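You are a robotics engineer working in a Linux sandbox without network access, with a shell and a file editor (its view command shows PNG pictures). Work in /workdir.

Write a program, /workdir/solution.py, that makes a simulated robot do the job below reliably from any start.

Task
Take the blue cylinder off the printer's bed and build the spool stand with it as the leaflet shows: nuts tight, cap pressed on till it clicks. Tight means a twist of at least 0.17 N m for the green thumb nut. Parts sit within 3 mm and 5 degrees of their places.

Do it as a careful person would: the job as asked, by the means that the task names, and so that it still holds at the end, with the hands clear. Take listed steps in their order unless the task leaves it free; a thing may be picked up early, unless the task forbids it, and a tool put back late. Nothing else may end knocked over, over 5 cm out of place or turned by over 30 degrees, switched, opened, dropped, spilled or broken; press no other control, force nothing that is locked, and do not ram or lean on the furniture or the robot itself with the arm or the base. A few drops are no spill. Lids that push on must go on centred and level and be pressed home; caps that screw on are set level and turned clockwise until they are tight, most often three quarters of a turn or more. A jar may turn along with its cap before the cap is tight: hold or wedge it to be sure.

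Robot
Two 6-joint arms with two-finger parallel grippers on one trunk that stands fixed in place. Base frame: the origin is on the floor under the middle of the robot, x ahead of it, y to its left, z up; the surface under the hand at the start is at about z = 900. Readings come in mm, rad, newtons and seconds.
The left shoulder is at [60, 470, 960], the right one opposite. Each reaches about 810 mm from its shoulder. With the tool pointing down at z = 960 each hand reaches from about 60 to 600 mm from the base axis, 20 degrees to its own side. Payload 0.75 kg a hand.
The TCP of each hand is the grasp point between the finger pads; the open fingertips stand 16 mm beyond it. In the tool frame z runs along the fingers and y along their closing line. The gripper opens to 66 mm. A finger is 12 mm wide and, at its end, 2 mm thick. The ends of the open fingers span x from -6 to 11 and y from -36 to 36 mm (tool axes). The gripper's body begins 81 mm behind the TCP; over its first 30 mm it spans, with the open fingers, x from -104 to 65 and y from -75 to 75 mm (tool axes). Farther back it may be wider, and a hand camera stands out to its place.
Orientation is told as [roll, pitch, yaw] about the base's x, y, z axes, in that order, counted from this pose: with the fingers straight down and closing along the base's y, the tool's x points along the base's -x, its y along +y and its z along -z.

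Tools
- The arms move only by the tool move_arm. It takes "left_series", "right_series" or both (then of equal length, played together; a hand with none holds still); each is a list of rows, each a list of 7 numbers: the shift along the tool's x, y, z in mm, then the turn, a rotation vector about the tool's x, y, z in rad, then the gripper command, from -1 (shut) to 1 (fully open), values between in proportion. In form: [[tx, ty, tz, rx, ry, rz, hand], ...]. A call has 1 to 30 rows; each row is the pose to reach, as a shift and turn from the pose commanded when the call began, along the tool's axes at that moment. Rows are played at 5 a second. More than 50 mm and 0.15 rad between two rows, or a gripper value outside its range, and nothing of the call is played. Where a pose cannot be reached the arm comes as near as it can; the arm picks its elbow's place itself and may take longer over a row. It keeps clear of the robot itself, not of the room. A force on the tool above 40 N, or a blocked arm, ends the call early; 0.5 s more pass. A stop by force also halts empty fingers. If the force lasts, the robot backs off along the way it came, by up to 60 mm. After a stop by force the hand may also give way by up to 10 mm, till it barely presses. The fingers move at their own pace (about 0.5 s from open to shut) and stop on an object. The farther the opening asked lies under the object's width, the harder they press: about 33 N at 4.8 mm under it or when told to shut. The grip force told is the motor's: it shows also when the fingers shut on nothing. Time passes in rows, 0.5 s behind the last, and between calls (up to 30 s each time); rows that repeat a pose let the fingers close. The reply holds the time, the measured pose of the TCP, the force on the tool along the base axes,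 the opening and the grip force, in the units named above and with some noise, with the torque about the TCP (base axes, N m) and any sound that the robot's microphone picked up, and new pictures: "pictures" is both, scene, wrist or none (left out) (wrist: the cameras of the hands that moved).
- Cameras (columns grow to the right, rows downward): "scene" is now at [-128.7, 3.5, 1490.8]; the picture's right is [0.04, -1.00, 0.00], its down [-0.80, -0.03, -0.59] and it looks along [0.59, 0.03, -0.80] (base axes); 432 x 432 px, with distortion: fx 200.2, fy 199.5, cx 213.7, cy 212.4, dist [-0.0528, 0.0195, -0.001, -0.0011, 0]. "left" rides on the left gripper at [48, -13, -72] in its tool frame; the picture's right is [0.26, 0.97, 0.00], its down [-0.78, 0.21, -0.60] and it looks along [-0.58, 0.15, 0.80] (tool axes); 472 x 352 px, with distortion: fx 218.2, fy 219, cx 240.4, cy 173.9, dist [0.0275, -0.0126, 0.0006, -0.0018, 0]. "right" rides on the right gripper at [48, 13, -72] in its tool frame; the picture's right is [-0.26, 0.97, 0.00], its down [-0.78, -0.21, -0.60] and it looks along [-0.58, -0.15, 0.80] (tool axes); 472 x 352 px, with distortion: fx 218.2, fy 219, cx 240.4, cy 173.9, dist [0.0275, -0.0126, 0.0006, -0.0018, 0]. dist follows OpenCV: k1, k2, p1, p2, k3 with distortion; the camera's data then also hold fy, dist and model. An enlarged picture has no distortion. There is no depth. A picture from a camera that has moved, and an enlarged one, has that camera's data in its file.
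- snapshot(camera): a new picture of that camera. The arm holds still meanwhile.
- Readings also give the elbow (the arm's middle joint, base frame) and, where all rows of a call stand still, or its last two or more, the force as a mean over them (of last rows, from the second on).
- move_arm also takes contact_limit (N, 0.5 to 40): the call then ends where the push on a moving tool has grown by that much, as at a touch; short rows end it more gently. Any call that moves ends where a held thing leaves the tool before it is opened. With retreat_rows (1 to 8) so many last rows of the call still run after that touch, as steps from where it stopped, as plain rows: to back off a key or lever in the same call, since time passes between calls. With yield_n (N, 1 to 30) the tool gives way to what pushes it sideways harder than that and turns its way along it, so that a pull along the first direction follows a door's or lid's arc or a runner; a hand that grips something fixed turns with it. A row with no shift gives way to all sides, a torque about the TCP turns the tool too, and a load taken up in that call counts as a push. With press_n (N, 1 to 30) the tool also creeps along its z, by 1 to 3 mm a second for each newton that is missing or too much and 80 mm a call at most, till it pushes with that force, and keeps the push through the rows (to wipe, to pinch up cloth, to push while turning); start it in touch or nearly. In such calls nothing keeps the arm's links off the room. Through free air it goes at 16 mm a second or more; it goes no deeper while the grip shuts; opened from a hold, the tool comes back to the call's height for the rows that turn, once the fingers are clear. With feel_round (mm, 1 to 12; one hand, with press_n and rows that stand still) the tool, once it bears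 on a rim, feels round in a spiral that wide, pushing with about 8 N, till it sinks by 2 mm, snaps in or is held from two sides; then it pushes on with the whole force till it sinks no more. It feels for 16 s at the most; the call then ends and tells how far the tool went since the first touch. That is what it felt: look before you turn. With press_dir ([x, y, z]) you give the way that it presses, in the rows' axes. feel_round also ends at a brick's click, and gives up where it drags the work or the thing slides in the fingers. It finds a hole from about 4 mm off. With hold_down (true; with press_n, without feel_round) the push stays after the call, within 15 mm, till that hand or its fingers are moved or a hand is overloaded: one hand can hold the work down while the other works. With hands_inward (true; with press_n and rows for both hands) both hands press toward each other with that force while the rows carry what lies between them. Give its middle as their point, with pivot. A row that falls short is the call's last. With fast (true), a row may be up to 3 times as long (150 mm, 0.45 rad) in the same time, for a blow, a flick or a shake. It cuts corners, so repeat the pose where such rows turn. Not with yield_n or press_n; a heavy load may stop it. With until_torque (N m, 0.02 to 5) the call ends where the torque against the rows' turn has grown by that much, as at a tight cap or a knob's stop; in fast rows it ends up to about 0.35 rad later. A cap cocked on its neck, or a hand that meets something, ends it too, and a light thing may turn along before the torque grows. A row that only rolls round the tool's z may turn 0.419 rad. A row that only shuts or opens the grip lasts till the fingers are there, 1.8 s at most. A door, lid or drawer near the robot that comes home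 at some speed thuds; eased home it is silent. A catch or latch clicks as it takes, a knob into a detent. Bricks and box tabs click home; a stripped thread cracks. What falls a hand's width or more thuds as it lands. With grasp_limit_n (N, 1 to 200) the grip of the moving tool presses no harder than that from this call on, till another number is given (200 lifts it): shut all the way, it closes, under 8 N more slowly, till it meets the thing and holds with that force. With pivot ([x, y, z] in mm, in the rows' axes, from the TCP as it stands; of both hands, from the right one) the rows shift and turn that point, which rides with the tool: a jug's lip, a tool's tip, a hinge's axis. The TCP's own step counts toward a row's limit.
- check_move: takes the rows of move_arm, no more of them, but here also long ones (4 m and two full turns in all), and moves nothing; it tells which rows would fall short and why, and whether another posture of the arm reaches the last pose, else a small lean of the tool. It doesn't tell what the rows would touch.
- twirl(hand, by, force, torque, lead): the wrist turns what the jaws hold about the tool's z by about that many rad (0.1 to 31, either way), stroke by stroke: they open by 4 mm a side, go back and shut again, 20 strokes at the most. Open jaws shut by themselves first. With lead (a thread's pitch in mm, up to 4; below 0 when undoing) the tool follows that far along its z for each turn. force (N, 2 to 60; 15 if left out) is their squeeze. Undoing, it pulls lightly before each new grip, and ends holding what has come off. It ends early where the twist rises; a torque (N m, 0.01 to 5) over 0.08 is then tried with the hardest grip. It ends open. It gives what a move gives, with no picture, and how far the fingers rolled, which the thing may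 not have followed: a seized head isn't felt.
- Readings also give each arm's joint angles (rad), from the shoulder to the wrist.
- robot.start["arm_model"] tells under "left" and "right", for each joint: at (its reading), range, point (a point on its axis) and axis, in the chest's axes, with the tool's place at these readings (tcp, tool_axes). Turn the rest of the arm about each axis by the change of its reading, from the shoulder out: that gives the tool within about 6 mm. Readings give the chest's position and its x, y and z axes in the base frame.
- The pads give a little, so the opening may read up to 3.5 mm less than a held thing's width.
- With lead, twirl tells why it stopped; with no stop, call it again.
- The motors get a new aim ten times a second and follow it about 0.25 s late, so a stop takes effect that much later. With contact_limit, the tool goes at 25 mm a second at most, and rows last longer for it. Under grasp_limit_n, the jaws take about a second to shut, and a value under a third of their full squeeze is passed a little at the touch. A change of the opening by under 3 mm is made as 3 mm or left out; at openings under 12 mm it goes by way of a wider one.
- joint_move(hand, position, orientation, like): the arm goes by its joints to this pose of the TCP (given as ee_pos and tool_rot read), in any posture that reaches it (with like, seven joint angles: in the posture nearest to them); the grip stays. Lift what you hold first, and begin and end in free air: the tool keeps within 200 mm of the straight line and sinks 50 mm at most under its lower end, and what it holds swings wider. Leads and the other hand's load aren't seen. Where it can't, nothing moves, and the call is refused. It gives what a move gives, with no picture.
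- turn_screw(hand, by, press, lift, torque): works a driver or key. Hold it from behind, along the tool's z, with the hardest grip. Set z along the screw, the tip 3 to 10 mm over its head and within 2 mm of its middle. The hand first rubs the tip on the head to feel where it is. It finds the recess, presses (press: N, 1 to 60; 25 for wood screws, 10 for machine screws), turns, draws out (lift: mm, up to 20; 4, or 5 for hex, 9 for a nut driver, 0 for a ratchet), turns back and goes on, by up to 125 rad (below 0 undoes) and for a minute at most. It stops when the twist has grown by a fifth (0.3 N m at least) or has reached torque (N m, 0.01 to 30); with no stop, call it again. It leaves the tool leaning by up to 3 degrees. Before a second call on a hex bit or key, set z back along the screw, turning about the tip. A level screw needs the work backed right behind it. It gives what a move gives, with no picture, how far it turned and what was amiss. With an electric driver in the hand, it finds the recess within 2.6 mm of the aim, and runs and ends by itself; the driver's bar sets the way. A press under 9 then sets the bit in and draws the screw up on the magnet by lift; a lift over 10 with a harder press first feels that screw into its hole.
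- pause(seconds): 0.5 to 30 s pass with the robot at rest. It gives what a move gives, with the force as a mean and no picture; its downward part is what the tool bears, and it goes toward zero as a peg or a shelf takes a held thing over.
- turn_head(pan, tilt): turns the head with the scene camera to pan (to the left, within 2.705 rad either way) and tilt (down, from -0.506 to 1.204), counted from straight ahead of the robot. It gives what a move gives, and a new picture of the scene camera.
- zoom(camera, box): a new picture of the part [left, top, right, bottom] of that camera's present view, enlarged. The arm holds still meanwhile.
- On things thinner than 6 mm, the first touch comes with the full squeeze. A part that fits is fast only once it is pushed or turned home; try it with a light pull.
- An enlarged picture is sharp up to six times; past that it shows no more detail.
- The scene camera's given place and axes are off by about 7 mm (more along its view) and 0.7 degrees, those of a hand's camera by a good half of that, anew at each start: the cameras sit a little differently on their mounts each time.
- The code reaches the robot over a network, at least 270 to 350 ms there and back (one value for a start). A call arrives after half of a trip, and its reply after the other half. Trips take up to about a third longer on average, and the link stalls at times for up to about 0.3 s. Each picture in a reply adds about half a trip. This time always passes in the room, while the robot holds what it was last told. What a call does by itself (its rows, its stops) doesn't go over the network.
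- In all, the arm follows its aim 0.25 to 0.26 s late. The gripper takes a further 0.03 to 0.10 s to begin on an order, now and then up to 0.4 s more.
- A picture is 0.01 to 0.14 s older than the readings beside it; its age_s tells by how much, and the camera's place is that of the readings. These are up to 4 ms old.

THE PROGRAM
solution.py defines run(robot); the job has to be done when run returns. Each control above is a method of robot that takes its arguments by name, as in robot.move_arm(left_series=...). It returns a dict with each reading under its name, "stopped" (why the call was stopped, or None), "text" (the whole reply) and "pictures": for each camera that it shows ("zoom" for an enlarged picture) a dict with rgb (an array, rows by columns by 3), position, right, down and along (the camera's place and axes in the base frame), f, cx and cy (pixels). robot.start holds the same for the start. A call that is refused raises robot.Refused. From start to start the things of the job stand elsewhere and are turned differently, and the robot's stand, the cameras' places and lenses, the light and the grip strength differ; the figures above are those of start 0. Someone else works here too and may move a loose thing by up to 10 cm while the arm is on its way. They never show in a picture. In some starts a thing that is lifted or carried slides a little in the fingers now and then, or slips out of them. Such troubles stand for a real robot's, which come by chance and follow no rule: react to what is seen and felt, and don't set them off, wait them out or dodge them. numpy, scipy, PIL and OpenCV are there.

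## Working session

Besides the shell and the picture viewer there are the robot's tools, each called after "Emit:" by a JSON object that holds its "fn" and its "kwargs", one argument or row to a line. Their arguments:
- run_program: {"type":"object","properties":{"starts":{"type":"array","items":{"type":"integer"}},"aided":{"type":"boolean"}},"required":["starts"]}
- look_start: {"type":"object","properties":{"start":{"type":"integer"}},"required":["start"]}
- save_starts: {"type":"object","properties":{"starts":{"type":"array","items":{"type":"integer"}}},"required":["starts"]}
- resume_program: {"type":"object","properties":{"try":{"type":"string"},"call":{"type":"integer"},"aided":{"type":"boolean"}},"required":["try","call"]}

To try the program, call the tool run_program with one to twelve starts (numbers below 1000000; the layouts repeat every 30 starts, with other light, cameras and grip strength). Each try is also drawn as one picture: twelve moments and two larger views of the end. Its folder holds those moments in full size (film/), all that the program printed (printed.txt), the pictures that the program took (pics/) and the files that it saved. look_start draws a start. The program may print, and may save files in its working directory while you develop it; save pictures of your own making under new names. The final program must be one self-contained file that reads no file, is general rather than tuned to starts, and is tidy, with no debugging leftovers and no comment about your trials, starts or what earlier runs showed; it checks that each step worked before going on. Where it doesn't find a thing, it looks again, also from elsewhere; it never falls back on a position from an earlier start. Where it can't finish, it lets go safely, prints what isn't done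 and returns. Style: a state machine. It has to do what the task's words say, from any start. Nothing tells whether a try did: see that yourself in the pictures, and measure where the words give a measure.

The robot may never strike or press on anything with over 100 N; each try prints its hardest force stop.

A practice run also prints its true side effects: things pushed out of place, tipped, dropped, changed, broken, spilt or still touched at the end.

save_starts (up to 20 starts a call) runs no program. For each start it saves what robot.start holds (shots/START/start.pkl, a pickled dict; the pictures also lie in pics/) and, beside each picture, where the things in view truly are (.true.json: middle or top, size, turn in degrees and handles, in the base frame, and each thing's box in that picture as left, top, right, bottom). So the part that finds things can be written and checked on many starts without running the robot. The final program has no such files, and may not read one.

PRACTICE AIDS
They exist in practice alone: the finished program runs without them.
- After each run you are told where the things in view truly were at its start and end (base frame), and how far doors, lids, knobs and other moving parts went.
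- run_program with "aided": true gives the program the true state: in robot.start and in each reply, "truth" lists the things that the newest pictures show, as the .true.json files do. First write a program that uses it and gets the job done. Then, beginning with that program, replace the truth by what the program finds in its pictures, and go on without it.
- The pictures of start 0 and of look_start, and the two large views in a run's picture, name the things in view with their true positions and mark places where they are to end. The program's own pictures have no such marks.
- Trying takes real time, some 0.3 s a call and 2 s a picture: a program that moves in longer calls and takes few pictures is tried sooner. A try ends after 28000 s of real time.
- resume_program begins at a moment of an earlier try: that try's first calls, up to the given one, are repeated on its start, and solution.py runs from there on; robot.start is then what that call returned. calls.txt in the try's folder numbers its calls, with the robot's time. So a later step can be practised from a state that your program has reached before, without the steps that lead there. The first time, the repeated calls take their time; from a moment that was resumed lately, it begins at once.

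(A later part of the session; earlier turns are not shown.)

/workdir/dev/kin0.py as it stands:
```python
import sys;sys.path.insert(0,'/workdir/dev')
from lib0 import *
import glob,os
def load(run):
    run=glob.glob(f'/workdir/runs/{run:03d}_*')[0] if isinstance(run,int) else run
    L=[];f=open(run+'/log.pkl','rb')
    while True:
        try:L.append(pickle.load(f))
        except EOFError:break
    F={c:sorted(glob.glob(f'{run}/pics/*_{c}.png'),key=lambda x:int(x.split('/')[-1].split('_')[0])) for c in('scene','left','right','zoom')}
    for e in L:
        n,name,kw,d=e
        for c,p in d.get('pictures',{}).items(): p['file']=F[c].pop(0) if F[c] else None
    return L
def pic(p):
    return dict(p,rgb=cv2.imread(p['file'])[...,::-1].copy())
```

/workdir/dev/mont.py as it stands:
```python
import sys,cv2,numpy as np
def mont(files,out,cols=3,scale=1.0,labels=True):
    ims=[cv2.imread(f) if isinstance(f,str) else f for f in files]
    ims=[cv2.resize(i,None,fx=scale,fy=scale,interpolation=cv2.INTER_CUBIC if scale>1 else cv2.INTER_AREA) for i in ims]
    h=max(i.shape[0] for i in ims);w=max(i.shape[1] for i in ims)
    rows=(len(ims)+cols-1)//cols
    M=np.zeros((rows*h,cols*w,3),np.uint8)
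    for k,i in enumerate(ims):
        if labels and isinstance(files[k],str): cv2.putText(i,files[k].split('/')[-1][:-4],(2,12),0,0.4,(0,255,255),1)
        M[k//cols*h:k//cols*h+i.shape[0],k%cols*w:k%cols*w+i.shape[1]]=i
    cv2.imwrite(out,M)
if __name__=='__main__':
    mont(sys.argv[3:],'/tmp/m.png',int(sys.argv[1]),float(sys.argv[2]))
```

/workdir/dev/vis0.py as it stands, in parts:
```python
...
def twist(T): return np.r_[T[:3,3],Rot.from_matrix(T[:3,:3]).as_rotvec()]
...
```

View /tmp/m.png

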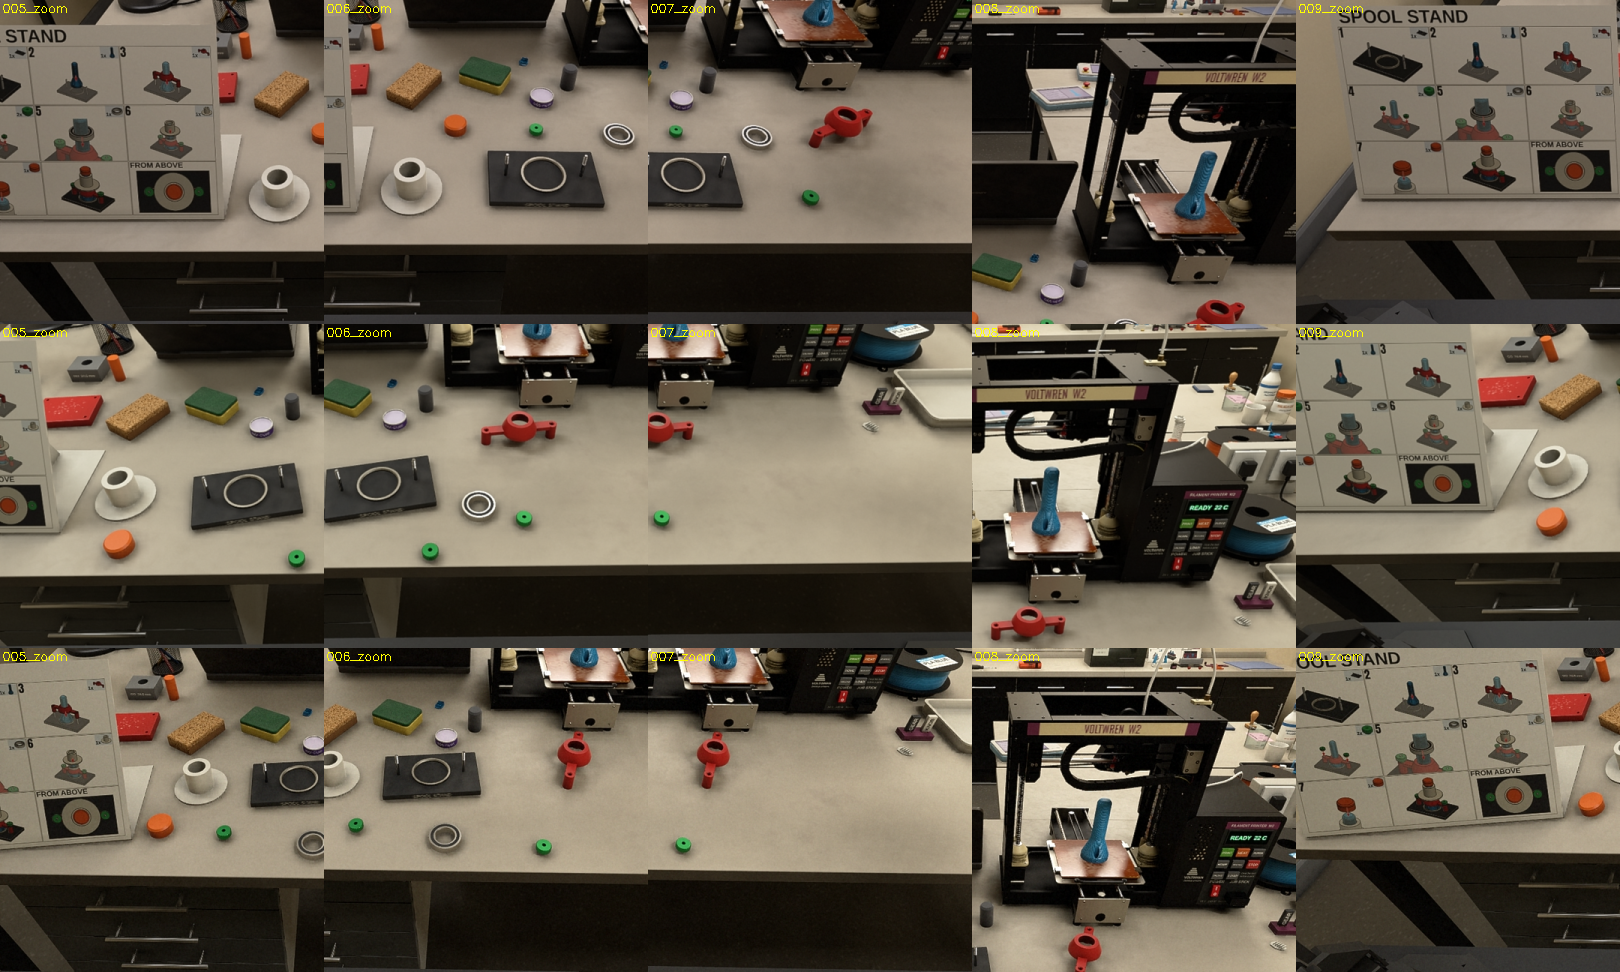

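```bash
cd /workdir
cat > src/10_geometry.py <<'E'
"""Builds the spool stand: cylinder, clamp, two nuts, bearing, platter, cap.

The outlines of the parts are fitted to the pictures, and one Kalman filter turns the fits into
the places of the parts together with the errors of the joints and cameras. A state machine plans,
makes and checks one step of the leaflet after the other. Lengths are in mm, angles in rad.
"""
import itertools
from dataclasses import dataclass, field

import cv2
import numpy as np
from scipy.spatial.transform import Rotation

TABLE_Z = 900.0
SIDES = ("left", "right")
UP = np.array([0.0, 0.0, 1.0])


class Setback(Exception):
    """A step did not work out, and the state machine has to take stock."""


# ---------------------------------------------------------------- poses

def frame(place=(0, 0, 0), axes=None):
    pose = np.eye(4)
    pose[:3, 3] = place
    if axes is not None:
        pose[:3, :3] = axes
    return pose


def turned(x=0.0, y=0.0, z=0.0):
    """The pose that is turned by this rotation vector."""
    return frame(axes=cv2.Rodrigues(np.array([x, y, z], float))[0])


def raised(pose, height):
    return frame(UP * height) @ pose


def inverse(pose):
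    return frame(-pose[:3, :3].T @ pose[:3, 3], pose[:3, :3].T)


def carry(pose, points):
    return np.asarray(points) @ pose[:3, :3].T + pose[:3, 3]


def from_twist(twist):
    return frame(twist[:3]) @ turned(*twist[3:])


def to_twist(pose):
    return np.r_[pose[:3, 3], Rotation.from_matrix(pose[:3, :3]).as_rotvec()]


def blend(start, end, share):
    return start @ from_twist(share * to_twist(inverse(start) @ end))


def adjoint(pose):
    """Takes a small twist from the pose's own axes to those of its parent."""
    axes = pose[:3, :3]
    return np.block([[axes, np.cross(pose[:3, 3], axes.T).T], [np.zeros((3, 3)), axes]])


def bearing_of(vector):
    return float(np.arctan2(vector[1], vector[0]))


def tilt_of(pose):
    return float(np.arccos(np.clip(pose[2, 2], -1, 1)))


def wrapped(angle, period=2 * np.pi):
    return (angle + period / 2) % period - period / 2


def length(vectors):
    return np.linalg.norm(vectors, axis=-1)


def circle(radius, height, count):
    angles = np.arange(count) * 2 * np.pi / count
    return np.c_[radius * np.cos(angles), radius * np.sin(angles), np.full(count, float(height))]


# ---------------------------------------------------------------- the arm's build

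SHOULDER = {"left": np.array([60.0, 470.0, 960.0]), "right": np.array([60.0, -470.0, 960.0])}
UPPER_ARM, FOREARM, HAND, ELBOW_CRANK = 305.85, 300.0, 199.71, 0.196
JOINT_AXIS = (2, 1, 1, 2, 1, 2)
JOINT_LOW = np.array([-2.9, -1.6, 0.46, -1.25, -1.6, -2.85])
JOINT_HIGH = np.array([2.9, 1.17, 2.85, 1.25, 2.08, 2.85])
FULL_OPENING, FINGERTIP = 66.0, 16.0


def link_frames(side, q):
    """The frames of waist, shoulder, elbow, forearm, wrist and tool."""
    waist = frame(SHOULDER[side]) @ turned(z=q[0])
    shoulder = waist @ turned(y=q[1])
    elbow = shoulder @ frame(UPPER_ARM * np.array([np.sin(ELBOW_CRANK), 0, np.cos(ELBOW_CRANK)])) @ turned(y=q[2])
    forearm = elbow @ frame(UP * FOREARM) @ turned(z=q[3])
    wrist = forearm @ turned(y=q[4])
    return waist, shoulder, elbow, forearm, wrist, wrist @ frame(UP * HAND) @ turned(z=q[5])


def tool_at(side, q):
    return link_frames(side, q)[-1]


def joint_twists(side, q):
    """How each joint moves the tool, as twists about the base's origin."""
    return np.array([np.r_[np.cross(link[:3, 3], link[:3, axis]), link[:3, axis]]
                     for link, axis in zip(link_frames(side, q), JOINT_AXIS)]).T


def joints_for(side, pose):
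    """The joint angles for a pose of the tool, or None where it is out of reach."""
    wrist = pose[:3, 3] - HAND * pose[:3, 2] - SHOULDER[side]
    span = length(wrist)
    cosine = (span ** 2 - UPPER_ARM ** 2 - FOREARM ** 2) / (2 * UPPER_ARM * FOREARM)
    if abs(cosine) > 0.985:
        return None
    bend = np.arccos(cosine)
    upper = np.arccos(wrist[2] / span) - np.arctan2(FOREARM * np.sin(bend), UPPER_ARM + FOREARM * cosine)
    rest = (turned(z=bearing_of(wrist)) @ turned(y=upper + bend))[:3, :3].T @ pose[:3, :3]
    roll = np.arctan(rest[1, 2] * rest[0, 2] / (rest[0, 2] ** 2 + 1e-4))
    rest = turned(z=-roll)[:3, :3] @ rest
    if abs(rest[1, 2]) > 0.02:
        return None
    return np.array([bearing_of(wrist), upper - ELBOW_CRANK, bend + ELBOW_CRANK, roll,
                     np.arctan2(rest[0, 2], rest[2, 2]), np.arctan2(rest[1, 0], rest[1, 1])])


def tool_pose(place, heading, lean):
    """Fingers that close level and across the heading, and lean from straight down towards it."""
    return frame(place) @ turned(z=heading) @ turned(y=np.pi - lean)


def heading_to(side, place):
    return bearing_of(np.asarray(place)[:2] - SHOULDER[side][:2])


def camera_mount(side):
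    sign = 1 if side == "left" else -1
    axes = [[0.256 * sign, 0.9667, 0], [-0.7757, 0.2055 * sign, -0.5967], [-0.5768, 0.1528 * sign, 0.8025]]
    return frame((48.2, -12.9 * sign, -72), Rotation.from_matrix(np.transpose(axes)).as_matrix())


FINGER_BALLS = np.array([(x * sign, y, z, radius) for sign in (-1, 1) for x, y, z, radius in (
    (3, 1, 12, 4), (5, 3, 3, 5), (6, 5, -8, 7), (8, 7, -21, 9), (10, 9, -36, 12), (11, 10, -53, 13),
    (10, 10, -70, 13))], float)
PALM_BALLS = np.array([(x, y, -97, 16) for x in (-13, 13) for y in range(-60, 61, 20)]
                      + [(x, y, z, 22) for x, z in ((-83, -103), (-52, -116)) for y in (-13, 13)]
                      + [(51, y, -78, 14) for y in (-13, 13)]
                      + [(0, 0, z, 36) for z in (-135, -168, -200)], float)


def body_balls(side, q, opening):
    """Balls (x, y, z, radius) that cover the fingers first, then the hand and the arm."""
    _, shoulder, elbow, forearm, _, tool = link_frames(side, q)
    finger = FINGER_BALLS + (0, opening / 2, 0, 0)
    hand = np.vstack([finger, finger * (1, -1, 1, 1), PALM_BALLS])
    return np.vstack([
        np.c_[carry(tool, hand[:, :3]), hand[:, 3]],
        np.c_[carry(forearm, [(-5, 0, -35), (-8, 0, -70)]), np.full(2, 40)],
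        np.c_[carry(elbow, np.arange(0, 201, 33)[:, None] * UP), np.full(7, 30)],
        np.c_[np.linspace(shoulder[:3, 3], elbow[:3, 3], 6), np.full(6, 42)]])


E
cat > src/20_shapes.py <<'E'
# ---------------------------------------------------------------- shapes
# Each solid gives its outline as seen from an eye: points, tangents, outward normals and the
# sign of the step in the picture's channel on the way out (0: either).

class Lathe:
    """A turned solid; its profile (radius, height) runs outwards, upwards and back inwards."""

    def __init__(self, profile, x=0.0, step=-1, skip=()):
        self.profile, self.origin = np.array(profile, float), np.array([x, 0.0, 0.0])
        self.step, self.skip = step, skip
        self.runs = np.roll(self.profile, -1, 0) - self.profile
        self.normals = self.runs[:, ::-1] * (1, -1) / length(self.runs)[:, None]
        cells = np.round((self.profile + (0, 1)) * 5).astype(np.int32)
        self.section = cv2.fillPoly(np.zeros(cells.max(0)[::-1] + 2, np.uint8), [cells], 1)

    def holds(self, points):
        rows = np.clip((points[..., 2] + 1.1) * 5, 0, self.section.shape[0] - 1)
        radius = np.hypot(points[..., 0] - self.origin[0], points[..., 1])
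        columns = np.minimum((radius + 0.1) * 5, self.section.shape[1] - 1)
        return self.section[rows.astype(int), columns.astype(int)] > 0

    def outline(self, eye):
        eye = eye - self.origin
        for i, (radius, height) in enumerate(self.profile):
            before, after, run = self.normals[i - 1], self.normals[i], self.runs[i]
            if radius > 0 and i not in self.skip and before[0] * after[1] > before[1] * after[0]:
                out = circle(1, 0, int(20 + 2.2 * radius))
                points = out * radius + UP * height
                faces = [((eye - points) * (out * n[0] + UP * n[1])).sum(1) > 0 for n in (before, after)]
                points, out = points[faces[0] != faces[1]], out[faces[0] != faces[1]]
                mean = (before + after) / length(before + after)
                yield points + self.origin, np.cross(UP, out), out * mean[0] + UP * mean[1], self.step
            if radius > 0 and after[0] > 0.1:
                cosine = (radius - (eye[2] - height) * after[1] / after[0]) / max(length(eye[:2]), 1e-6)
                count = max(1, int(length(run) / (1.2 if radius < 13 else 2.5)))
                shares = (np.arange(count)[:, None] + 0.5) / count
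                for sign in (-1, 1) if abs(cosine) < 1 else ():
                    out = turned(z=bearing_of(eye) + sign * np.arccos(cosine))[:3, 0]
                    along = out * run[0] + UP * run[1]
                    yield (self.origin + out * radius + UP * height + shares * along, along / length(along),
                           out * after[0] + UP * after[1], self.step)


class Block:
    """A box; with no step it only hides what lies behind it."""

    def __init__(self, low, high, step=-1, pose=np.eye(4)):
        self.ends, self.step, self.pose = np.array([low, high], float), step, pose

    def holds(self, points):
        points = carry(inverse(self.pose), points)
        return ((points > self.ends[0]) & (points < self.ends[1])).all(-1)

    def distance(self, points):
        beyond = abs(carry(inverse(self.pose), points) - self.ends.mean(0)) - (self.ends[1] - self.ends[0]) / 2
        return length(np.maximum(beyond, 0)) + np.minimum(beyond.max(-1), 0)

    def outline(self, eye):
        axes = self.pose[:3, :3].T
        for a, i, j in itertools.product(range(3), (0, 1), (0, 1)) if self.step is not None else ():
            b, c = (a + 1) % 3, (a + 2) % 3
            along = np.arange(self.ends[0, a] + 2, self.ends[1, a] - 1.5, 3.5)
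            points = np.zeros((len(along), 3))
            points[:, a], points[:, b], points[:, c] = along, self.ends[i, b], self.ends[j, c]
            points = carry(self.pose, points)
            one, other = axes[b] * (2 * i - 1), axes[c] * (2 * j - 1)
            rim = ((eye - points) @ one > 0) != ((eye - points) @ other > 0)
            yield points[rim], axes[a], (one + other) / np.sqrt(2), self.step


class Rim:
    """A circle on a flat face, across which the shade changes."""

    def __init__(self, radius, height, step, pose=np.eye(4)):
        count = int(20 + 2 * radius)
        self.points = carry(pose, circle(radius, height, count))
        self.out, self.axis, self.step = circle(1, 0, count) @ pose[:3, :3].T, pose[:3, 2], step

    def holds(self, points):
        return np.zeros(points.shape[:-1], bool)

    def outline(self, eye):
        sight = eye - self.points
        seen = sight @ self.axis > 0.12 * length(sight)
        yield self.points[seen], np.cross(self.axis, self.out[seen]), self.out[seen], self.step


class Drum:
    """A plain cylinder to keep clear of."""

    def __init__(self, radius, low, high, x=0.0):
        self.radius, self.low, self.high, self.x = radius, low, high, x

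    def distance(self, points):
        out = np.hypot(points[..., 0] - self.x, points[..., 1]) - self.radius
        over = np.maximum(points[..., 2] - self.high, self.low - points[..., 2])
        return np.hypot(np.maximum(out, 0), np.maximum(over, 0)) + np.minimum(np.maximum(out, over), 0)

    def skin(self):
        heights = np.linspace(self.low, self.high, 2 + int((self.high - self.low) / 25))
        return np.vstack([circle(self.radius, z, int(6 + self.radius / 3)) for z in heights]) + (self.x, 0, 0)


@dataclass
class Shape:
    channel: str
    solids: list
    bulk: list
    marks: tuple = ()
    heading_marks: tuple = ()
    headings: tuple = (0.0,)


def ring_marks(*pairs):
    """Pairs of circles (radius, height); the channel is stronger on the first than on the second."""
    return tuple(np.vstack([circle(*pair[k], 16) for pair in pairs]) for k in (0, 1))


STUD_X, STUD_TOP, PLATE_TOP, POST_HEIGHT, CYLINDER_HEIGHT, BED_HEIGHT = 62.0, 63.0, 13.0, 32.0, 136.0, 93.0
HALF_TURN = tuple(np.radians(np.arange(-90, 90, 3)))
PLATE_EDGE = np.array([(x, y * 55, 8) for x in range(-75, 76, 25) for y in (-1, 1)]
                      + [(x * 90, y, 8) for x in (-1, 1) for y in range(-40, 41, 20)], float)
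CLAMP_SPINE = np.array([(x * sign, 0, 31) for x in (40, 46, 52, 68) for sign in (-1, 1)] * 2, float)
SHAFT_SPINE = np.array([(0, 0, z) for z in range(55, 130, 10)] * 2, float)
ACROSS = np.repeat([(0, 1.0, 0), (0, -1.0, 0)], 8, axis=0)
SHEET = turned(y=-1.10)
PANEL = SHEET @ frame((48, 0, 0))
LABEL = np.array([(0, y, 402) for y in (-105, -99, 99, 105)] * 2, float)

SHAPES = {
    "base": Shape(
        "grey", [Block((-89.7, -54.5, 2.3), (89.7, 54.5, 12.9), 1), Rim(32.85, 18.6, 1), Rim(36.7, 18.6, -1)],
        [Block((-90, -55, 0), (90, 55, PLATE_TOP)), Drum(37, 0, 19)],
        ring_marks(((34.8, 18.6), (26, 18.6)), ((34.8, 18.6), (43, 18.6))),
        (PLATE_EDGE * (1.14, 1.22, 1), PLATE_EDGE * (0.92, 0.86, 1)), HALF_TURN),
    "stud": Shape(
        "grey", [Lathe([(0, 13), (2.85, 13), (2.85, 61.6), (1.5, 63), (0, 63)], step=0, skip=(1,))],
        [Drum(3, 0, STUD_TOP)]),
    "cylinder": Shape(
        "blue", [Lathe([(0, 0), (30.5, 0), (31, 0.5), (31, 10.5), (15, 47.3), (14.8, 130), (10, 136), (0, 136)])],
        [Drum(31, 0, 22), Drum(24, 22, 42), Drum(15, 42, CYLINDER_HEIGHT)],
        (np.vstack([SHAFT_SPINE, circle(25, 3, 16)[4:13], (0, 0, 128)]),
         np.vstack([SHAFT_SPINE + 22 * ACROSS, circle(39, 0, 16)[4:13], (0, 0, 150)]))),
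    "clamp": Shape(
        "red", [Lathe([(29, 23), (31, 23), (31, 33.6), (23.2, 50), (16, 50), (16, 48)]),
                Block((29, -8.8, 25.5), (55, 8.8, 31.6)), Block((-55, -8.8, 25.5), (-29, 8.8, 31.6))]
        + [Lathe([(0, 0), (9.2, 0), (9.2, 31.5), (8.5, 32.2), (0, 32.2)], x) for x in (-STUD_X, STUD_X)],
        [Drum(31, 23, 40), Drum(26, 40, 50)] + [Drum(9.5, 0, POST_HEIGHT, x) for x in (-62, 62)]
        + [Drum(10, 25, POST_HEIGHT, x) for x in (-49, -37, 37, 49)],
        ring_marks(((19.5, 50), (54, 35)), ((26, 42), (54, 35))),
        (CLAMP_SPINE, CLAMP_SPINE + 28 * ACROSS), HALF_TURN),
    "nut": Shape(
        "green", [Lathe([(0, 0), (7.8, 0), (7.8, 4.6), (11.5, 4.6), (12.3, 5.4), (12.3, 13.1), (10.4, 15), (0, 15)]),
                  Rim(3.3, 15, 1)],
        [Drum(12.5, 0, 15)], ring_marks(((8, 15), (24, 8)))),
    "bearing": Shape(
        "grey", [Lathe([(16.5, 0), (27.3, 0), (27.3, 12), (16.5, 12)], step=0, skip=range(4)),
                 Rim(16.7, 12, 0), Rim(19.5, 12, -1), Rim(24.3, 12, 1), Rim(27.2, 12, 0)],
        [Drum(27.5, 0, 12)], ring_marks(((18, 12), (21.9, 12)), ((25.9, 12), (21.9, 12)))),
    "platter": Shape(
        "grey", [Lathe([(16.2, 0), (50, 0), (50, 4), (25, 4), (25, 52), (16.2, 52)], step=0, skip=range(6)),
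                 Rim(16.2, 52, 1), Rim(24.7, 52, -1), Rim(50, 4, -1)],
        [Drum(50, 0, 4), Drum(25, 4, 52)],
        ring_marks(((20.5, 52), (13, 52)), ((22, 52), (8, 52)), ((45, 4), (56, 2)))),
    "cap": Shape(
        "red", [Lathe([(0, 0), (21.1, 0), (21.1, 17.8), (18, 21.1), (0, 21.1)])],
        [Drum(21, 0, 21)], ring_marks(((15, 21), (36, 10)), ((6, 21), (36, 10)))),
    "leaflet": Shape(
        "grey", [Block((-31, -51, 0), (31, 51, 0.1), 1, PANEL), Rim(28.3, 0.2, -1, PANEL),
                 Block((0, -74, -4), (297, 346, -1), None, SHEET)],
        [Block((-3, -76, -6), (299, 348, 3), pose=SHEET), Block((60, -72, 0), (135, 345, 125)),
         Block((130, -72, 0), (195, 345, 65))],
        (carry(PANEL, circle(21, 0, 16)[[1, 3, 5, 7, 9, 11, 13, 15] * 2]),
         carry(PANEL, [(x, y, 0) for x in (-24, -16, 16, 24) for y in (-44, -34, 34, 44)]))),
    "printer": Shape(
        "purple", [Block((0, y - 9, 391), (0.1, y + 9, 413)) for y in (-102, 102)],
        [Block((-8, 150, 0), (130, 205, 430)), Block((-22, -375, 0), (150, -158, 430)),
         Block((-8, -160, 345), (130, 160, 430)), Block((10, -160, 272), (130, 110, 350)),
         Block((-45, -92, 0), (200, 92, 92)), Block((-72, -58, 0), (0, 58, 70)), Block((-8, -160, 0), (130, 160, 60))],
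        (LABEL, LABEL + np.repeat([(0, 0, 22), (0, 0, -22)], 4, axis=0))),
}


def kind_of(name):
    return name.split()[0]


def shape_of(name):
    return SHAPES[kind_of(name)]


E
cat > src/30_vision.py <<'E'
# ---------------------------------------------------------------- pictures

class View:
    """One picture, split into channels that each bring out a kind of part."""

    def __init__(self, camera, picture):
        self.camera, self.rgb = camera, picture["rgb"]
        self.size = np.array(self.rgb.shape[1::-1])
        self.focal = np.array([picture["f"], picture.get("fy", picture["f"])])
        self.centre = np.array([picture["cx"], picture["cy"]])
        self.distortion = picture.get("dist", np.zeros(5))
        self.covered = np.zeros(self.rgb.shape[:2], np.uint8)
        image = cv2.GaussianBlur(self.rgb.astype(np.float32), (0, 0), 0.7)
        pale = image[(image.min(2) > 0.62 * image.max(2)) & (image.min(2) > 50) & (image.max(2) < 245)]
        if len(pale) > 500:
            image /= np.median(pale / pale.mean(1, keepdims=True), axis=0)
        red, green, blue = image.transpose(2, 0, 1)
        self.channels = {"grey": (red + green + blue) / 3, "red": red - green, "blue": blue - red,
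                         "green": green - (red + blue) / 2, "purple": 3 * (np.minimum(red, blue) - green)}

    def pixels(self, points):
        """Where points, given in the camera's frame, lie in the picture."""
        depth = np.maximum(points[..., 2], 1.0)
        x, y = points[..., 0] / depth, points[..., 1] / depth
        k1, k2, p1, p2 = self.distortion[:4]
        square = np.minimum(x * x + y * y, 3)
        bulge = 1 + k1 * square + k2 * square ** 2 + 2 * np.clip(p1 * y + p2 * x, -0.02, 0.02)
        return np.stack([x * bulge + p2 * square, y * bulge + p1 * square], -1) * self.focal + self.centre

    def shows(self, pixels):
        inside = ((pixels > 3) & (pixels < self.size - 4)).all(-1)
        cells = np.where(inside[..., None], pixels, 0).astype(int)
        return inside & (self.covered[cells[..., 1], cells[..., 0]] == 0)

    def cover(self, points):
        """Marks what lies within these points' hull as hidden."""
        if (points[:, 2] > 0).all():
            corners = np.clip(self.pixels(points), -2e4, 2e4).astype(np.int32)
            cv2.fillConvexPoly(self.covered, cv2.convexHull(corners), 1)

    def slopes(self, pose, points):
        """How the pixels of a body's points move with each part of its twist."""
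        here = self.pixels(carry(pose, points))
        return np.stack([self.pixels(carry(pose @ from_twist(step), points)) - here
                         for step in np.eye(6) * 1e-4], -1) / 1e-4


def sample(image, pixels):
    return cv2.remap(image, pixels.astype(np.float32), None, cv2.INTER_LINEAR, borderMode=cv2.BORDER_REPLICATE)


class Outline:
    """The edges of a shape that a view should show, with the shape at a pose in the camera's frame."""

    SIGHT_STEPS = np.r_[np.arange(1.5, 16, 1.0), np.arange(16, 170, 2.5)][:, None]

    def __init__(self, view, shape, pose, others):
        eye = inverse(pose)[:3, 3]
        rows = [np.c_[points, np.broadcast_to(along, points.shape), np.broadcast_to(out, points.shape),
                      np.full(len(points), step)]
                for solid in shape.solids for points, along, out, step in solid.outline(eye)]
        rows = np.vstack(rows + [np.zeros((0, 10))])
        self.whole = len(rows)
        rows = rows[view.shows(view.pixels(carry(pose, rows[:, :3]))) & (carry(pose, rows[:, :3])[:, 2] > 15)]
        sight = (eye - rows[:, :3]) / length(eye - rows[:, :3])[:, None]
        rays = (rows[:, :3] + 0.3 * (rows[:, 6:9] + UP * (rows[:, 8:9] >= 0)))[:, None] \
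            + sight[:, None] * np.minimum(self.SIGHT_STEPS, length(eye - rows[:, :3])[:, None, None])
        free = np.ones(len(rows), bool)
        for other, where in [(shape, pose)] + others:
            local = carry(inverse(where) @ pose, rays)
            for solid in other.solids:
                free &= ~solid.holds(local).any(1)
        rows = rows[free]
        self.points, self.steps = rows[:, :3], rows[:, 9]
        self.pixels = view.pixels(carry(pose, self.points))
        along, out = (view.pixels(carry(pose, self.points + 0.1 * rows[:, k:k + 3])) - self.pixels for k in (3, 6))
        self.along = along / np.maximum(length(along), 1e-9)[:, None]
        across = self.along[:, ::-1] * (-1, 1)
        self.across = across * np.sign((across * out).sum(1))[:, None]

    def signed(self, slopes):
        return np.where(self.steps[:, None] == 0, abs(slopes), slopes * self.steps[:, None])

    def best_shift(self, image, spread):
        """The shift in the picture, within about this covariance, that puts most of it on edges."""
        reach = min(3 * np.sqrt(np.linalg.eigvalsh(spread)[1]), 120)
        stride = max(1.5, reach / 30)
        line = np.arange(-np.ceil(reach / stride), np.ceil(reach / stride) + 1) * stride
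        shifts = np.stack(np.meshgrid(line, line), -1).reshape(-1, 2)
        image = cv2.GaussianBlur(image, (0, 0), stride * 0.6)
        ahead, behind = (sample(image, (self.pixels + s * self.across)[:, None] + shifts) for s in (stride, -stride))
        score = np.sqrt(np.clip(self.signed(ahead - behind), 0, 50)).mean(0)
        score *= 1 - 0.015 * (shifts @ np.linalg.inv(spread) * shifts).sum(1)
        return shifts[score.argmax()]

    def nearest_edges(self, image, pixels, reach):
        """For each point the pixel of the edge across it, and whether there is one."""
        offsets = np.arange(-reach - 1, reach + 1.01, 0.5)
        line = self.across[:, None] * offsets[:, None]
        profile = sum(sample(image, (pixels + k * self.along)[:, None] + line) for k in (-1, 0, 1)) / 3
        slopes = self.signed(profile[:, 2:] - profile[:, :-2])
        before, here, after = slopes[:, :-2], slopes[:, 1:-1], slopes[:, 2:]
        peaks = (here >= before) & (here > after) & (here > 2.2)
        score = peaks * np.sqrt(abs(here)) * np.exp(-0.5 * (offsets[2:-2] / reach) ** 2)
        best = np.arange(len(score)), score.argmax(1)
        fine = 0.25 * (before - after)[best] / np.minimum((before - 2 * here + after)[best], -1e-3)
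        found = score[best] > 0
        return pixels + self.across * (found * (offsets[2:-2][best[1]] + fine))[:, None], found, here[best]


@dataclass
class Fit:
    """A shape's pose in the camera's frame, with what the picture alone says about it."""
    pose: np.ndarray
    quality: float = 0.0
    share: float = 0.0
    contrast: float = 0.0
    information: np.ndarray = None
    pull: np.ndarray = None

    @property
    def good(self):
        return self.quality > 0.6 and self.contrast > 4.5


def fit_shape(view, shape, guess, spread, others=()):
    """Moves a shape from a guess with this covariance until its outline lies on the picture's edges."""
    image, pose, firmness = view.channels[shape.channel], guess, np.linalg.inv(spread)
    outline = Outline(view, shape, pose, list(others))
    if len(outline.points) < 12:
        return Fit(pose)
    middle = outline.points.mean(0, keepdims=True)
    scale = view.focal[0] / length(carry(pose, middle))[0]
    slopes = view.slopes(pose, middle)[0]
    blur = slopes @ spread @ slopes.T + np.eye(2)
    if np.trace(blur) > 8:
        pose = pose @ from_twist(spread @ slopes.T @ np.linalg.solve(blur, outline.best_shift(image, blur)))
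    grain = np.hypot(0.3, 0.12 * scale)
    for stage, reach in enumerate(np.ceil(np.array([16, 10, 6, 4]) * grain)):
        if stage % 2 == 0:
            outline = Outline(view, shape, pose, list(others))
        if len(outline.points) < 12:
            return Fit(pose)
        edges, found, strength = outline.nearest_edges(image, view.pixels(carry(pose, outline.points)), reach)
        slopes = np.einsum("nk,nkj->nj", outline.across, view.slopes(pose, outline.points))
        for _ in range(5):
            misses = ((edges - view.pixels(carry(pose, outline.points))) * outline.across).sum(1)
            weights = found / (1 + (3 * misses / reach) ** 2) ** 2 * min(0.3, 16 / len(found)) / grain ** 2
            information, pull = slopes.T @ (slopes * weights[:, None]), slopes.T @ (weights * misses)
            step = np.linalg.solve(information + firmness, pull + firmness @ to_twist(inverse(pose) @ guess))
            pose = pose @ from_twist(step)
    on_edge = found & (abs(misses) < 2.6 * grain)
    contrast = float(np.median(strength[on_edge])) if on_edge.any() else 0.0
    return Fit(pose, on_edge.mean(), len(found) / outline.whole, contrast, information, pull - information @ step)


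def candidates(view, camera, shape, level, region, count):
    """Upright poses on a level, within a region (low and high corner), where a shape's marks show best."""
    to_camera, image = inverse(camera), view.channels[shape.channel]
    pad = int(max(abs(points[:, :2]).max() for points in shape.marks)) + 1
    low, size = np.array(region[0], int), (np.array(region[1]) - region[0]).astype(int)
    grid = np.stack(np.meshgrid(*(np.arange(-pad, n + pad) for n in size), indexing="ij"), -1) + low
    flat = (grid @ to_camera[:3, :2].T + to_camera[:3, 3]).astype(np.float32)
    layers = {}

    def shade(point):
        x, y, z = np.round(point + (pad, pad, level)).astype(int)
        if z not in layers:
            pixels = view.pixels(flat + to_camera[:3, 2] * z)
            layers[z] = np.where(view.shows(pixels), sample(image, pixels), np.nan)
        return layers[z][x:x + size[0], y:y + size[1]]

    score = sum(np.nan_to_num(np.tanh((shade(a) - shade(b)) / 35)) for a, b in zip(*shape.marks)) / len(shape.marks[0])
    for _ in range(count):
        x, y = np.unravel_index(score.argmax(), score.shape)
        if score[x, y] < 0.2:
            return
        score[max(x - 15, 0):x + 16, max(y - 15, 0):y + 16] = 0
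        poses = [frame((*(low + (x, y)), level)) @ turned(z=heading) for heading in shape.headings]
        if shape.heading_marks:
            strong, weak = (sample(image, np.array([view.pixels(carry(to_camera @ pose, points)) for pose in poses]))
                            for points in shape.heading_marks)
            poses = [poses[np.tanh((strong - weak) / 60).sum(1).argmax()]]
        yield poses[0]


E
cat > src/40_belief.py <<'E'
# ---------------------------------------------------------------- what is where

RESTING = (8, 8, 0.2, 0.002, 0.002, 0.08)
JOINT_ERROR = (0.02, 0.008, 0.012, 0.05, 0.05, 0.06)
WOBBLE = np.array([0.4, 0.4, 0.5, 0.003, 0.003, 0.003])
FIT_FLOOR = np.diag(np.square([0.1, 0.1, 0.1, 0.002, 0.002, 0.002]))


class Belief:
    """A Kalman filter over a tree of poses: hands, cameras and things, and the joints' zero errors."""

    def __init__(self):
        self.parent, self.local, self.slot = {}, {}, {}
        self.spread = np.zeros((0, 0))
        self.read = {}
        self.zero = {side: np.zeros(6) for side in SIDES}
        for side in SIDES:
            self.reset(side + " joints", JOINT_ERROR)
            self.put(side, None, np.eye(4), WOBBLE)
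            self.put(side + " camera", side, camera_mount(side), (3, 3, 4, 0.006, 0.006, 0.006))

    def reset(self, name, sigma):
        if name not in self.slot:
            self.slot[name] = slice(len(self.spread), len(self.spread) + 6)
            self.spread = np.pad(self.spread, (0, 6))
        self.spread[self.slot[name]] = self.spread[:, self.slot[name]] = 0
        self.loosen(name, sigma)

    def loosen(self, name, sigma):
        self.spread[self.slot[name], self.slot[name]] += np.diag(np.square(sigma))

    def put(self, name, parent, local, sigma):
        self.parent[name], self.local[name] = parent, local
        self.reset(name, sigma)

    def forget(self, name):
        self.parent.pop(name, None)
        self.local.pop(name, None)

    def things(self):
        return [name for name in self.local if kind_of(name) in SHAPES]

    def joints(self, side):
        return self.read[side] + self.zero[side]

    def arm_moved(self, side, reading):
        """Takes a new reading of the joints; what was known of the hand's wobble fades with the way."""
        keep = np.exp(-length(reading - self.read.get(side, reading)) / 0.5)
        self.read[side] = reading
        self.local[side] = blend(np.eye(4), self.local[side], keep)
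        self.spread[self.slot[side]] *= keep
        self.spread[:, self.slot[side]] *= keep
        self.loosen(side, WOBBLE * np.sqrt(1 - keep ** 2))

    def pose(self, name):
        if name is None:
            return np.eye(4)
        above = tool_at(name, self.joints(name)) if name in SIDES else self.pose(self.parent[name])
        return above @ self.local[name]

    def place(self, name):
        return self.pose(name)[:3, 3]

    def sensitivity(self, name):
        if name is None:
            return np.zeros((6, len(self.spread)))
        rows = self.sensitivity(self.parent[name])
        rows[:, self.slot[name]] = adjoint(self.pose(name))
        if name in SIDES:
            rows[:, self.slot[name + " joints"]] = joint_twists(name, self.joints(name))
        return rows

    def relative(self, name, other):
        """A pose in another's frame, and how its twist depends on the filter's errors."""
        pose = self.pose(name)
        slopes = adjoint(inverse(pose)) @ (self.sensitivity(name) - self.sensitivity(other))
        return inverse(self.pose(other)) @ pose, slopes

    def attach(self, name, parent):
        self.local[name], slopes = self.relative(name, parent)
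        self.parent[name] = parent
        change = np.eye(len(self.spread))
        change[self.slot[name]] = slopes
        self.spread = change @ self.spread @ change.T

    def correct(self, slopes, misses, noise, gate=np.inf):
        """The Kalman update; it is left out where the misses are beyond the gate."""
        weight = np.linalg.inv(slopes @ self.spread @ slopes.T + noise)
        if misses @ weight @ misses > gate:
            return False
        gain = self.spread @ slopes.T @ weight
        change = gain @ misses
        self.spread = self.spread - gain @ slopes @ self.spread
        self.spread = (self.spread + self.spread.T) / 2
        for name in self.local:
            self.local[name] = self.local[name] @ from_twist(change[self.slot[name]])
        for side in SIDES:
            self.zero[side] += change[self.slot[side + " joints"]]
        return True

    def others_in(self, view, name, place):
        """The known things that may stand between a view's camera and a place."""
        camera = self.pose(view.camera)
        way = np.linspace(place, camera[:3, 3], 30)
        return [(shape_of(other), inverse(camera) @ self.pose(other)) for other in self.things()
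                if other != name and self.distance(other, way).min() < 95]

    def distance(self, name, points):
        local = carry(inverse(self.pose(name)), points)
        return np.min([solid.distance(local) for solid in shape_of(name).bulk], axis=0)

    def match(self, view, name):
        guess, slopes = self.relative(name, view.camera)
        spread = 2 * slopes @ self.spread @ slopes.T + 9 * FIT_FLOOR
        return fit_shape(view, shape_of(name), guess, spread, self.others_in(view, name, self.place(name)))

    def accept(self, view, name, fit):
        """Learns from a fit, if it is a good one and agrees with what is known."""
        if not fit.good:
            return False
        guess, slopes = self.relative(name, view.camera)
        values, vectors = np.linalg.eigh(fit.information)
        vectors, roots = vectors[:, values > 1e-4].T, np.sqrt(values[values > 1e-4])
        whiten = roots[:, None] * vectors
        misses = whiten @ to_twist(inverse(guess) @ fit.pose) + vectors @ fit.pull / roots
        return self.correct(whiten @ slopes, misses, np.eye(len(roots)) + whiten @ FIT_FLOOR @ whiten.T, gate=40)

    def see(self, view, name):
        return self.accept(view, name, self.match(view, name))

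    def discover(self, views, name, region, level=TABLE_Z, sigma=RESTING):
        """Looks for a thing that stands upright anywhere in a region, and tells whether it was found."""
        self.forget(name)
        twins = [self.place(other) for other in self.things() if kind_of(other) == kind_of(name)]
        found = []
        for view in views:
            for pose in candidates(view, self.pose(view.camera), shape_of(name), level, region, 3 + len(twins)):
                if all(length(pose[:2, 3] - twin[:2]) > 18 for twin in twins):
                    self.put(name, None, pose, np.multiply(sigma, 0.3))
                    guess, slopes = self.relative(name, view.camera)
                    spread = self.spread[self.slot[name], self.slot[name]] + 100 * FIT_FLOOR
                    fit = fit_shape(view, shape_of(name), guess, spread, self.others_in(view, name, pose[:3, 3]))
                    if fit.good and fit.share > 0.4:
                        found.append((fit.quality * (fit.share * min(fit.contrast, 15)) ** 0.3, view, pose, fit))
        for _, view, pose, fit in sorted(found, key=lambda entry: -entry[0]):
            self.put(name, None, pose, np.multiply(sigma, (4, 4, 1, 1, 1, 4)))
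            if self.accept(view, name, fit):
                return True
        self.forget(name)
        return False


E
cat > dev/core.py <<'E'
import glob,pickle,json,sys,time
for _f in sorted(glob.glob('/workdir/src/*.py')): exec(compile(open(_f).read(),_f,'exec'))
from kin0 import load,pic
from mont import mont
np.set_printoptions(precision=1,suppress=True,linewidth=200)
TN={'base':'spool stand base','cylinder':'blue cylinder','clamp':'cone clamp','bearing':'platter bearing','platter':'spool platter','nut':'green thumb nut','cap':'end cap','leaflet':'spool stand leaflet','printer':'open glue pot'}
def given(p): return frame(p['position'],Rotation.from_matrix(np.array([p['right'],p['down'],p['along']]).T).as_matrix())
def draw(b,v,names=None,sc=2):
    im=cv2.resize(v.rgb[...,::-1],None,fx=sc,fy=sc,interpolation=cv2.INTER_CUBIC)
    for n in names or b.things():
        o=Outline(v,shape_of(n),b.relative(n,v.camera)[0],b.others_in(v,n,b.place(n)))
        for x,y in ((o.pixels+.5)*sc-.5).astype(int): im[y:y+2,x:x+2]=(255,255,0)
    return im
E
cat > dev/tsurvey.py <<'E'
from core import *
ims=[]
for run in sorted(glob.glob('/workdir/runs/010_*')):
    s=int(run.split('start')[1]);tr=json.load(open(f'/workdir/shots/{s}/pics/000_scene.true.json'))['things']
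    P=[pic(d['pictures']['zoom']) for n,name,kw,d in load(run) if name=='zoom'];V=[View('scene',p) for p in P]
    b=Belief();b.put('scene',None,given(P[0]),(5,5,8,.01,.01,.01));t0=time.time();out=[]
    for n in('leaflet','base','platter','clamp','bearing','cap','nut a','nut b','cylinder','printer'):
        if n=='leaflet': ok=b.discover([V[0],V[4]],n,((220,150),(450,650)))
        elif n=='cylinder': ok=b.discover([V[3]],n,((620,-600),(920,-50)),993,(8,8,1,.01,.01,.08))
        elif n=='printer': ok=b.discover([V[3]],n,((600,-600),(850,-50)))
        else: ok=b.discover(V[:3],n,((230,-580),(680,480)))
        e=[b.place(n)[:2]-t['centre'][:2] for t in tr if t['name']==TN[kind_of(n)]] if ok else []
        out.append(f"{n[:4]}{min(e,key=length).round().astype(int) if e else ok}")
    print(s,round(time.time()-t0),*out)
    if s in(0,17): ims+=[draw(b,V[k],sc=1.5) for k in(0,3)]
mont(ims,'/tmp/m.png',4,0.7)
E
cd dev; python3 tsurvey.py
```

```text
0 7 leafFalse base[-1  7] plat[-6  9] clam[-3  8] bear[-4  6] cap[-6  9] nut [-6  9] nut [-6  7] cyli[-2 10] prinFalse
12 6 leafFalse base[ 0 -5] plat[-2 -3] clam[-2 -3] bear[-2 -4] cap[-3 -3] nut [-3 -2] nut [-3 -4] cyli[-1 -5] prinFalse
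16 6 leafFalse base[ 7 -1] plat[5 0] clam[ 5 -5] bear[ 4 -4] cap[ 7 -1] nut [ 7 -3] nut [ 5 -5] cyli[ 5 -6] prinFalse
17 6 leafFalse base[ 6 -8] plat[ 8 -7] clam[ 0 -9] bear[ 4 -5] cap[ 9 -3] nut [ 6 -2] nut [ 6 -2] cyli[ -2 -13] prinFalse
20 6 leafFalse base[ 4 -6] plat[ 1 -3] clam[ 3 -2] bear[ 1 -2] cap[1 2] nut [ 1 -3] nut [ 0 -1] cyli[ 4 -3] prinFalse
21 6 leafFalse base[-4 -8] plat[-3 -6] clam[-9 -8] bear[-10  -5] cap[-6 -3] nut [-9 -5] nut [-5  0] cyli[ -8 -10] prinFalse
25 6 leafFalse base[-15   0] plat[-16   3] clam[-17   2] bear[-16   2] cap[-15   3] nut [-15   4] nut [-16   2] cyli[-14   1] prinFalse
3 6 leafFalse base[ 1 -6] plat[ 1 -3] clam[-3 -4] bear[-2 -4] cap[ 2 -2] nut [-1 -2] nut [-1 -1] cyli[-3 -4] prinFalse
```

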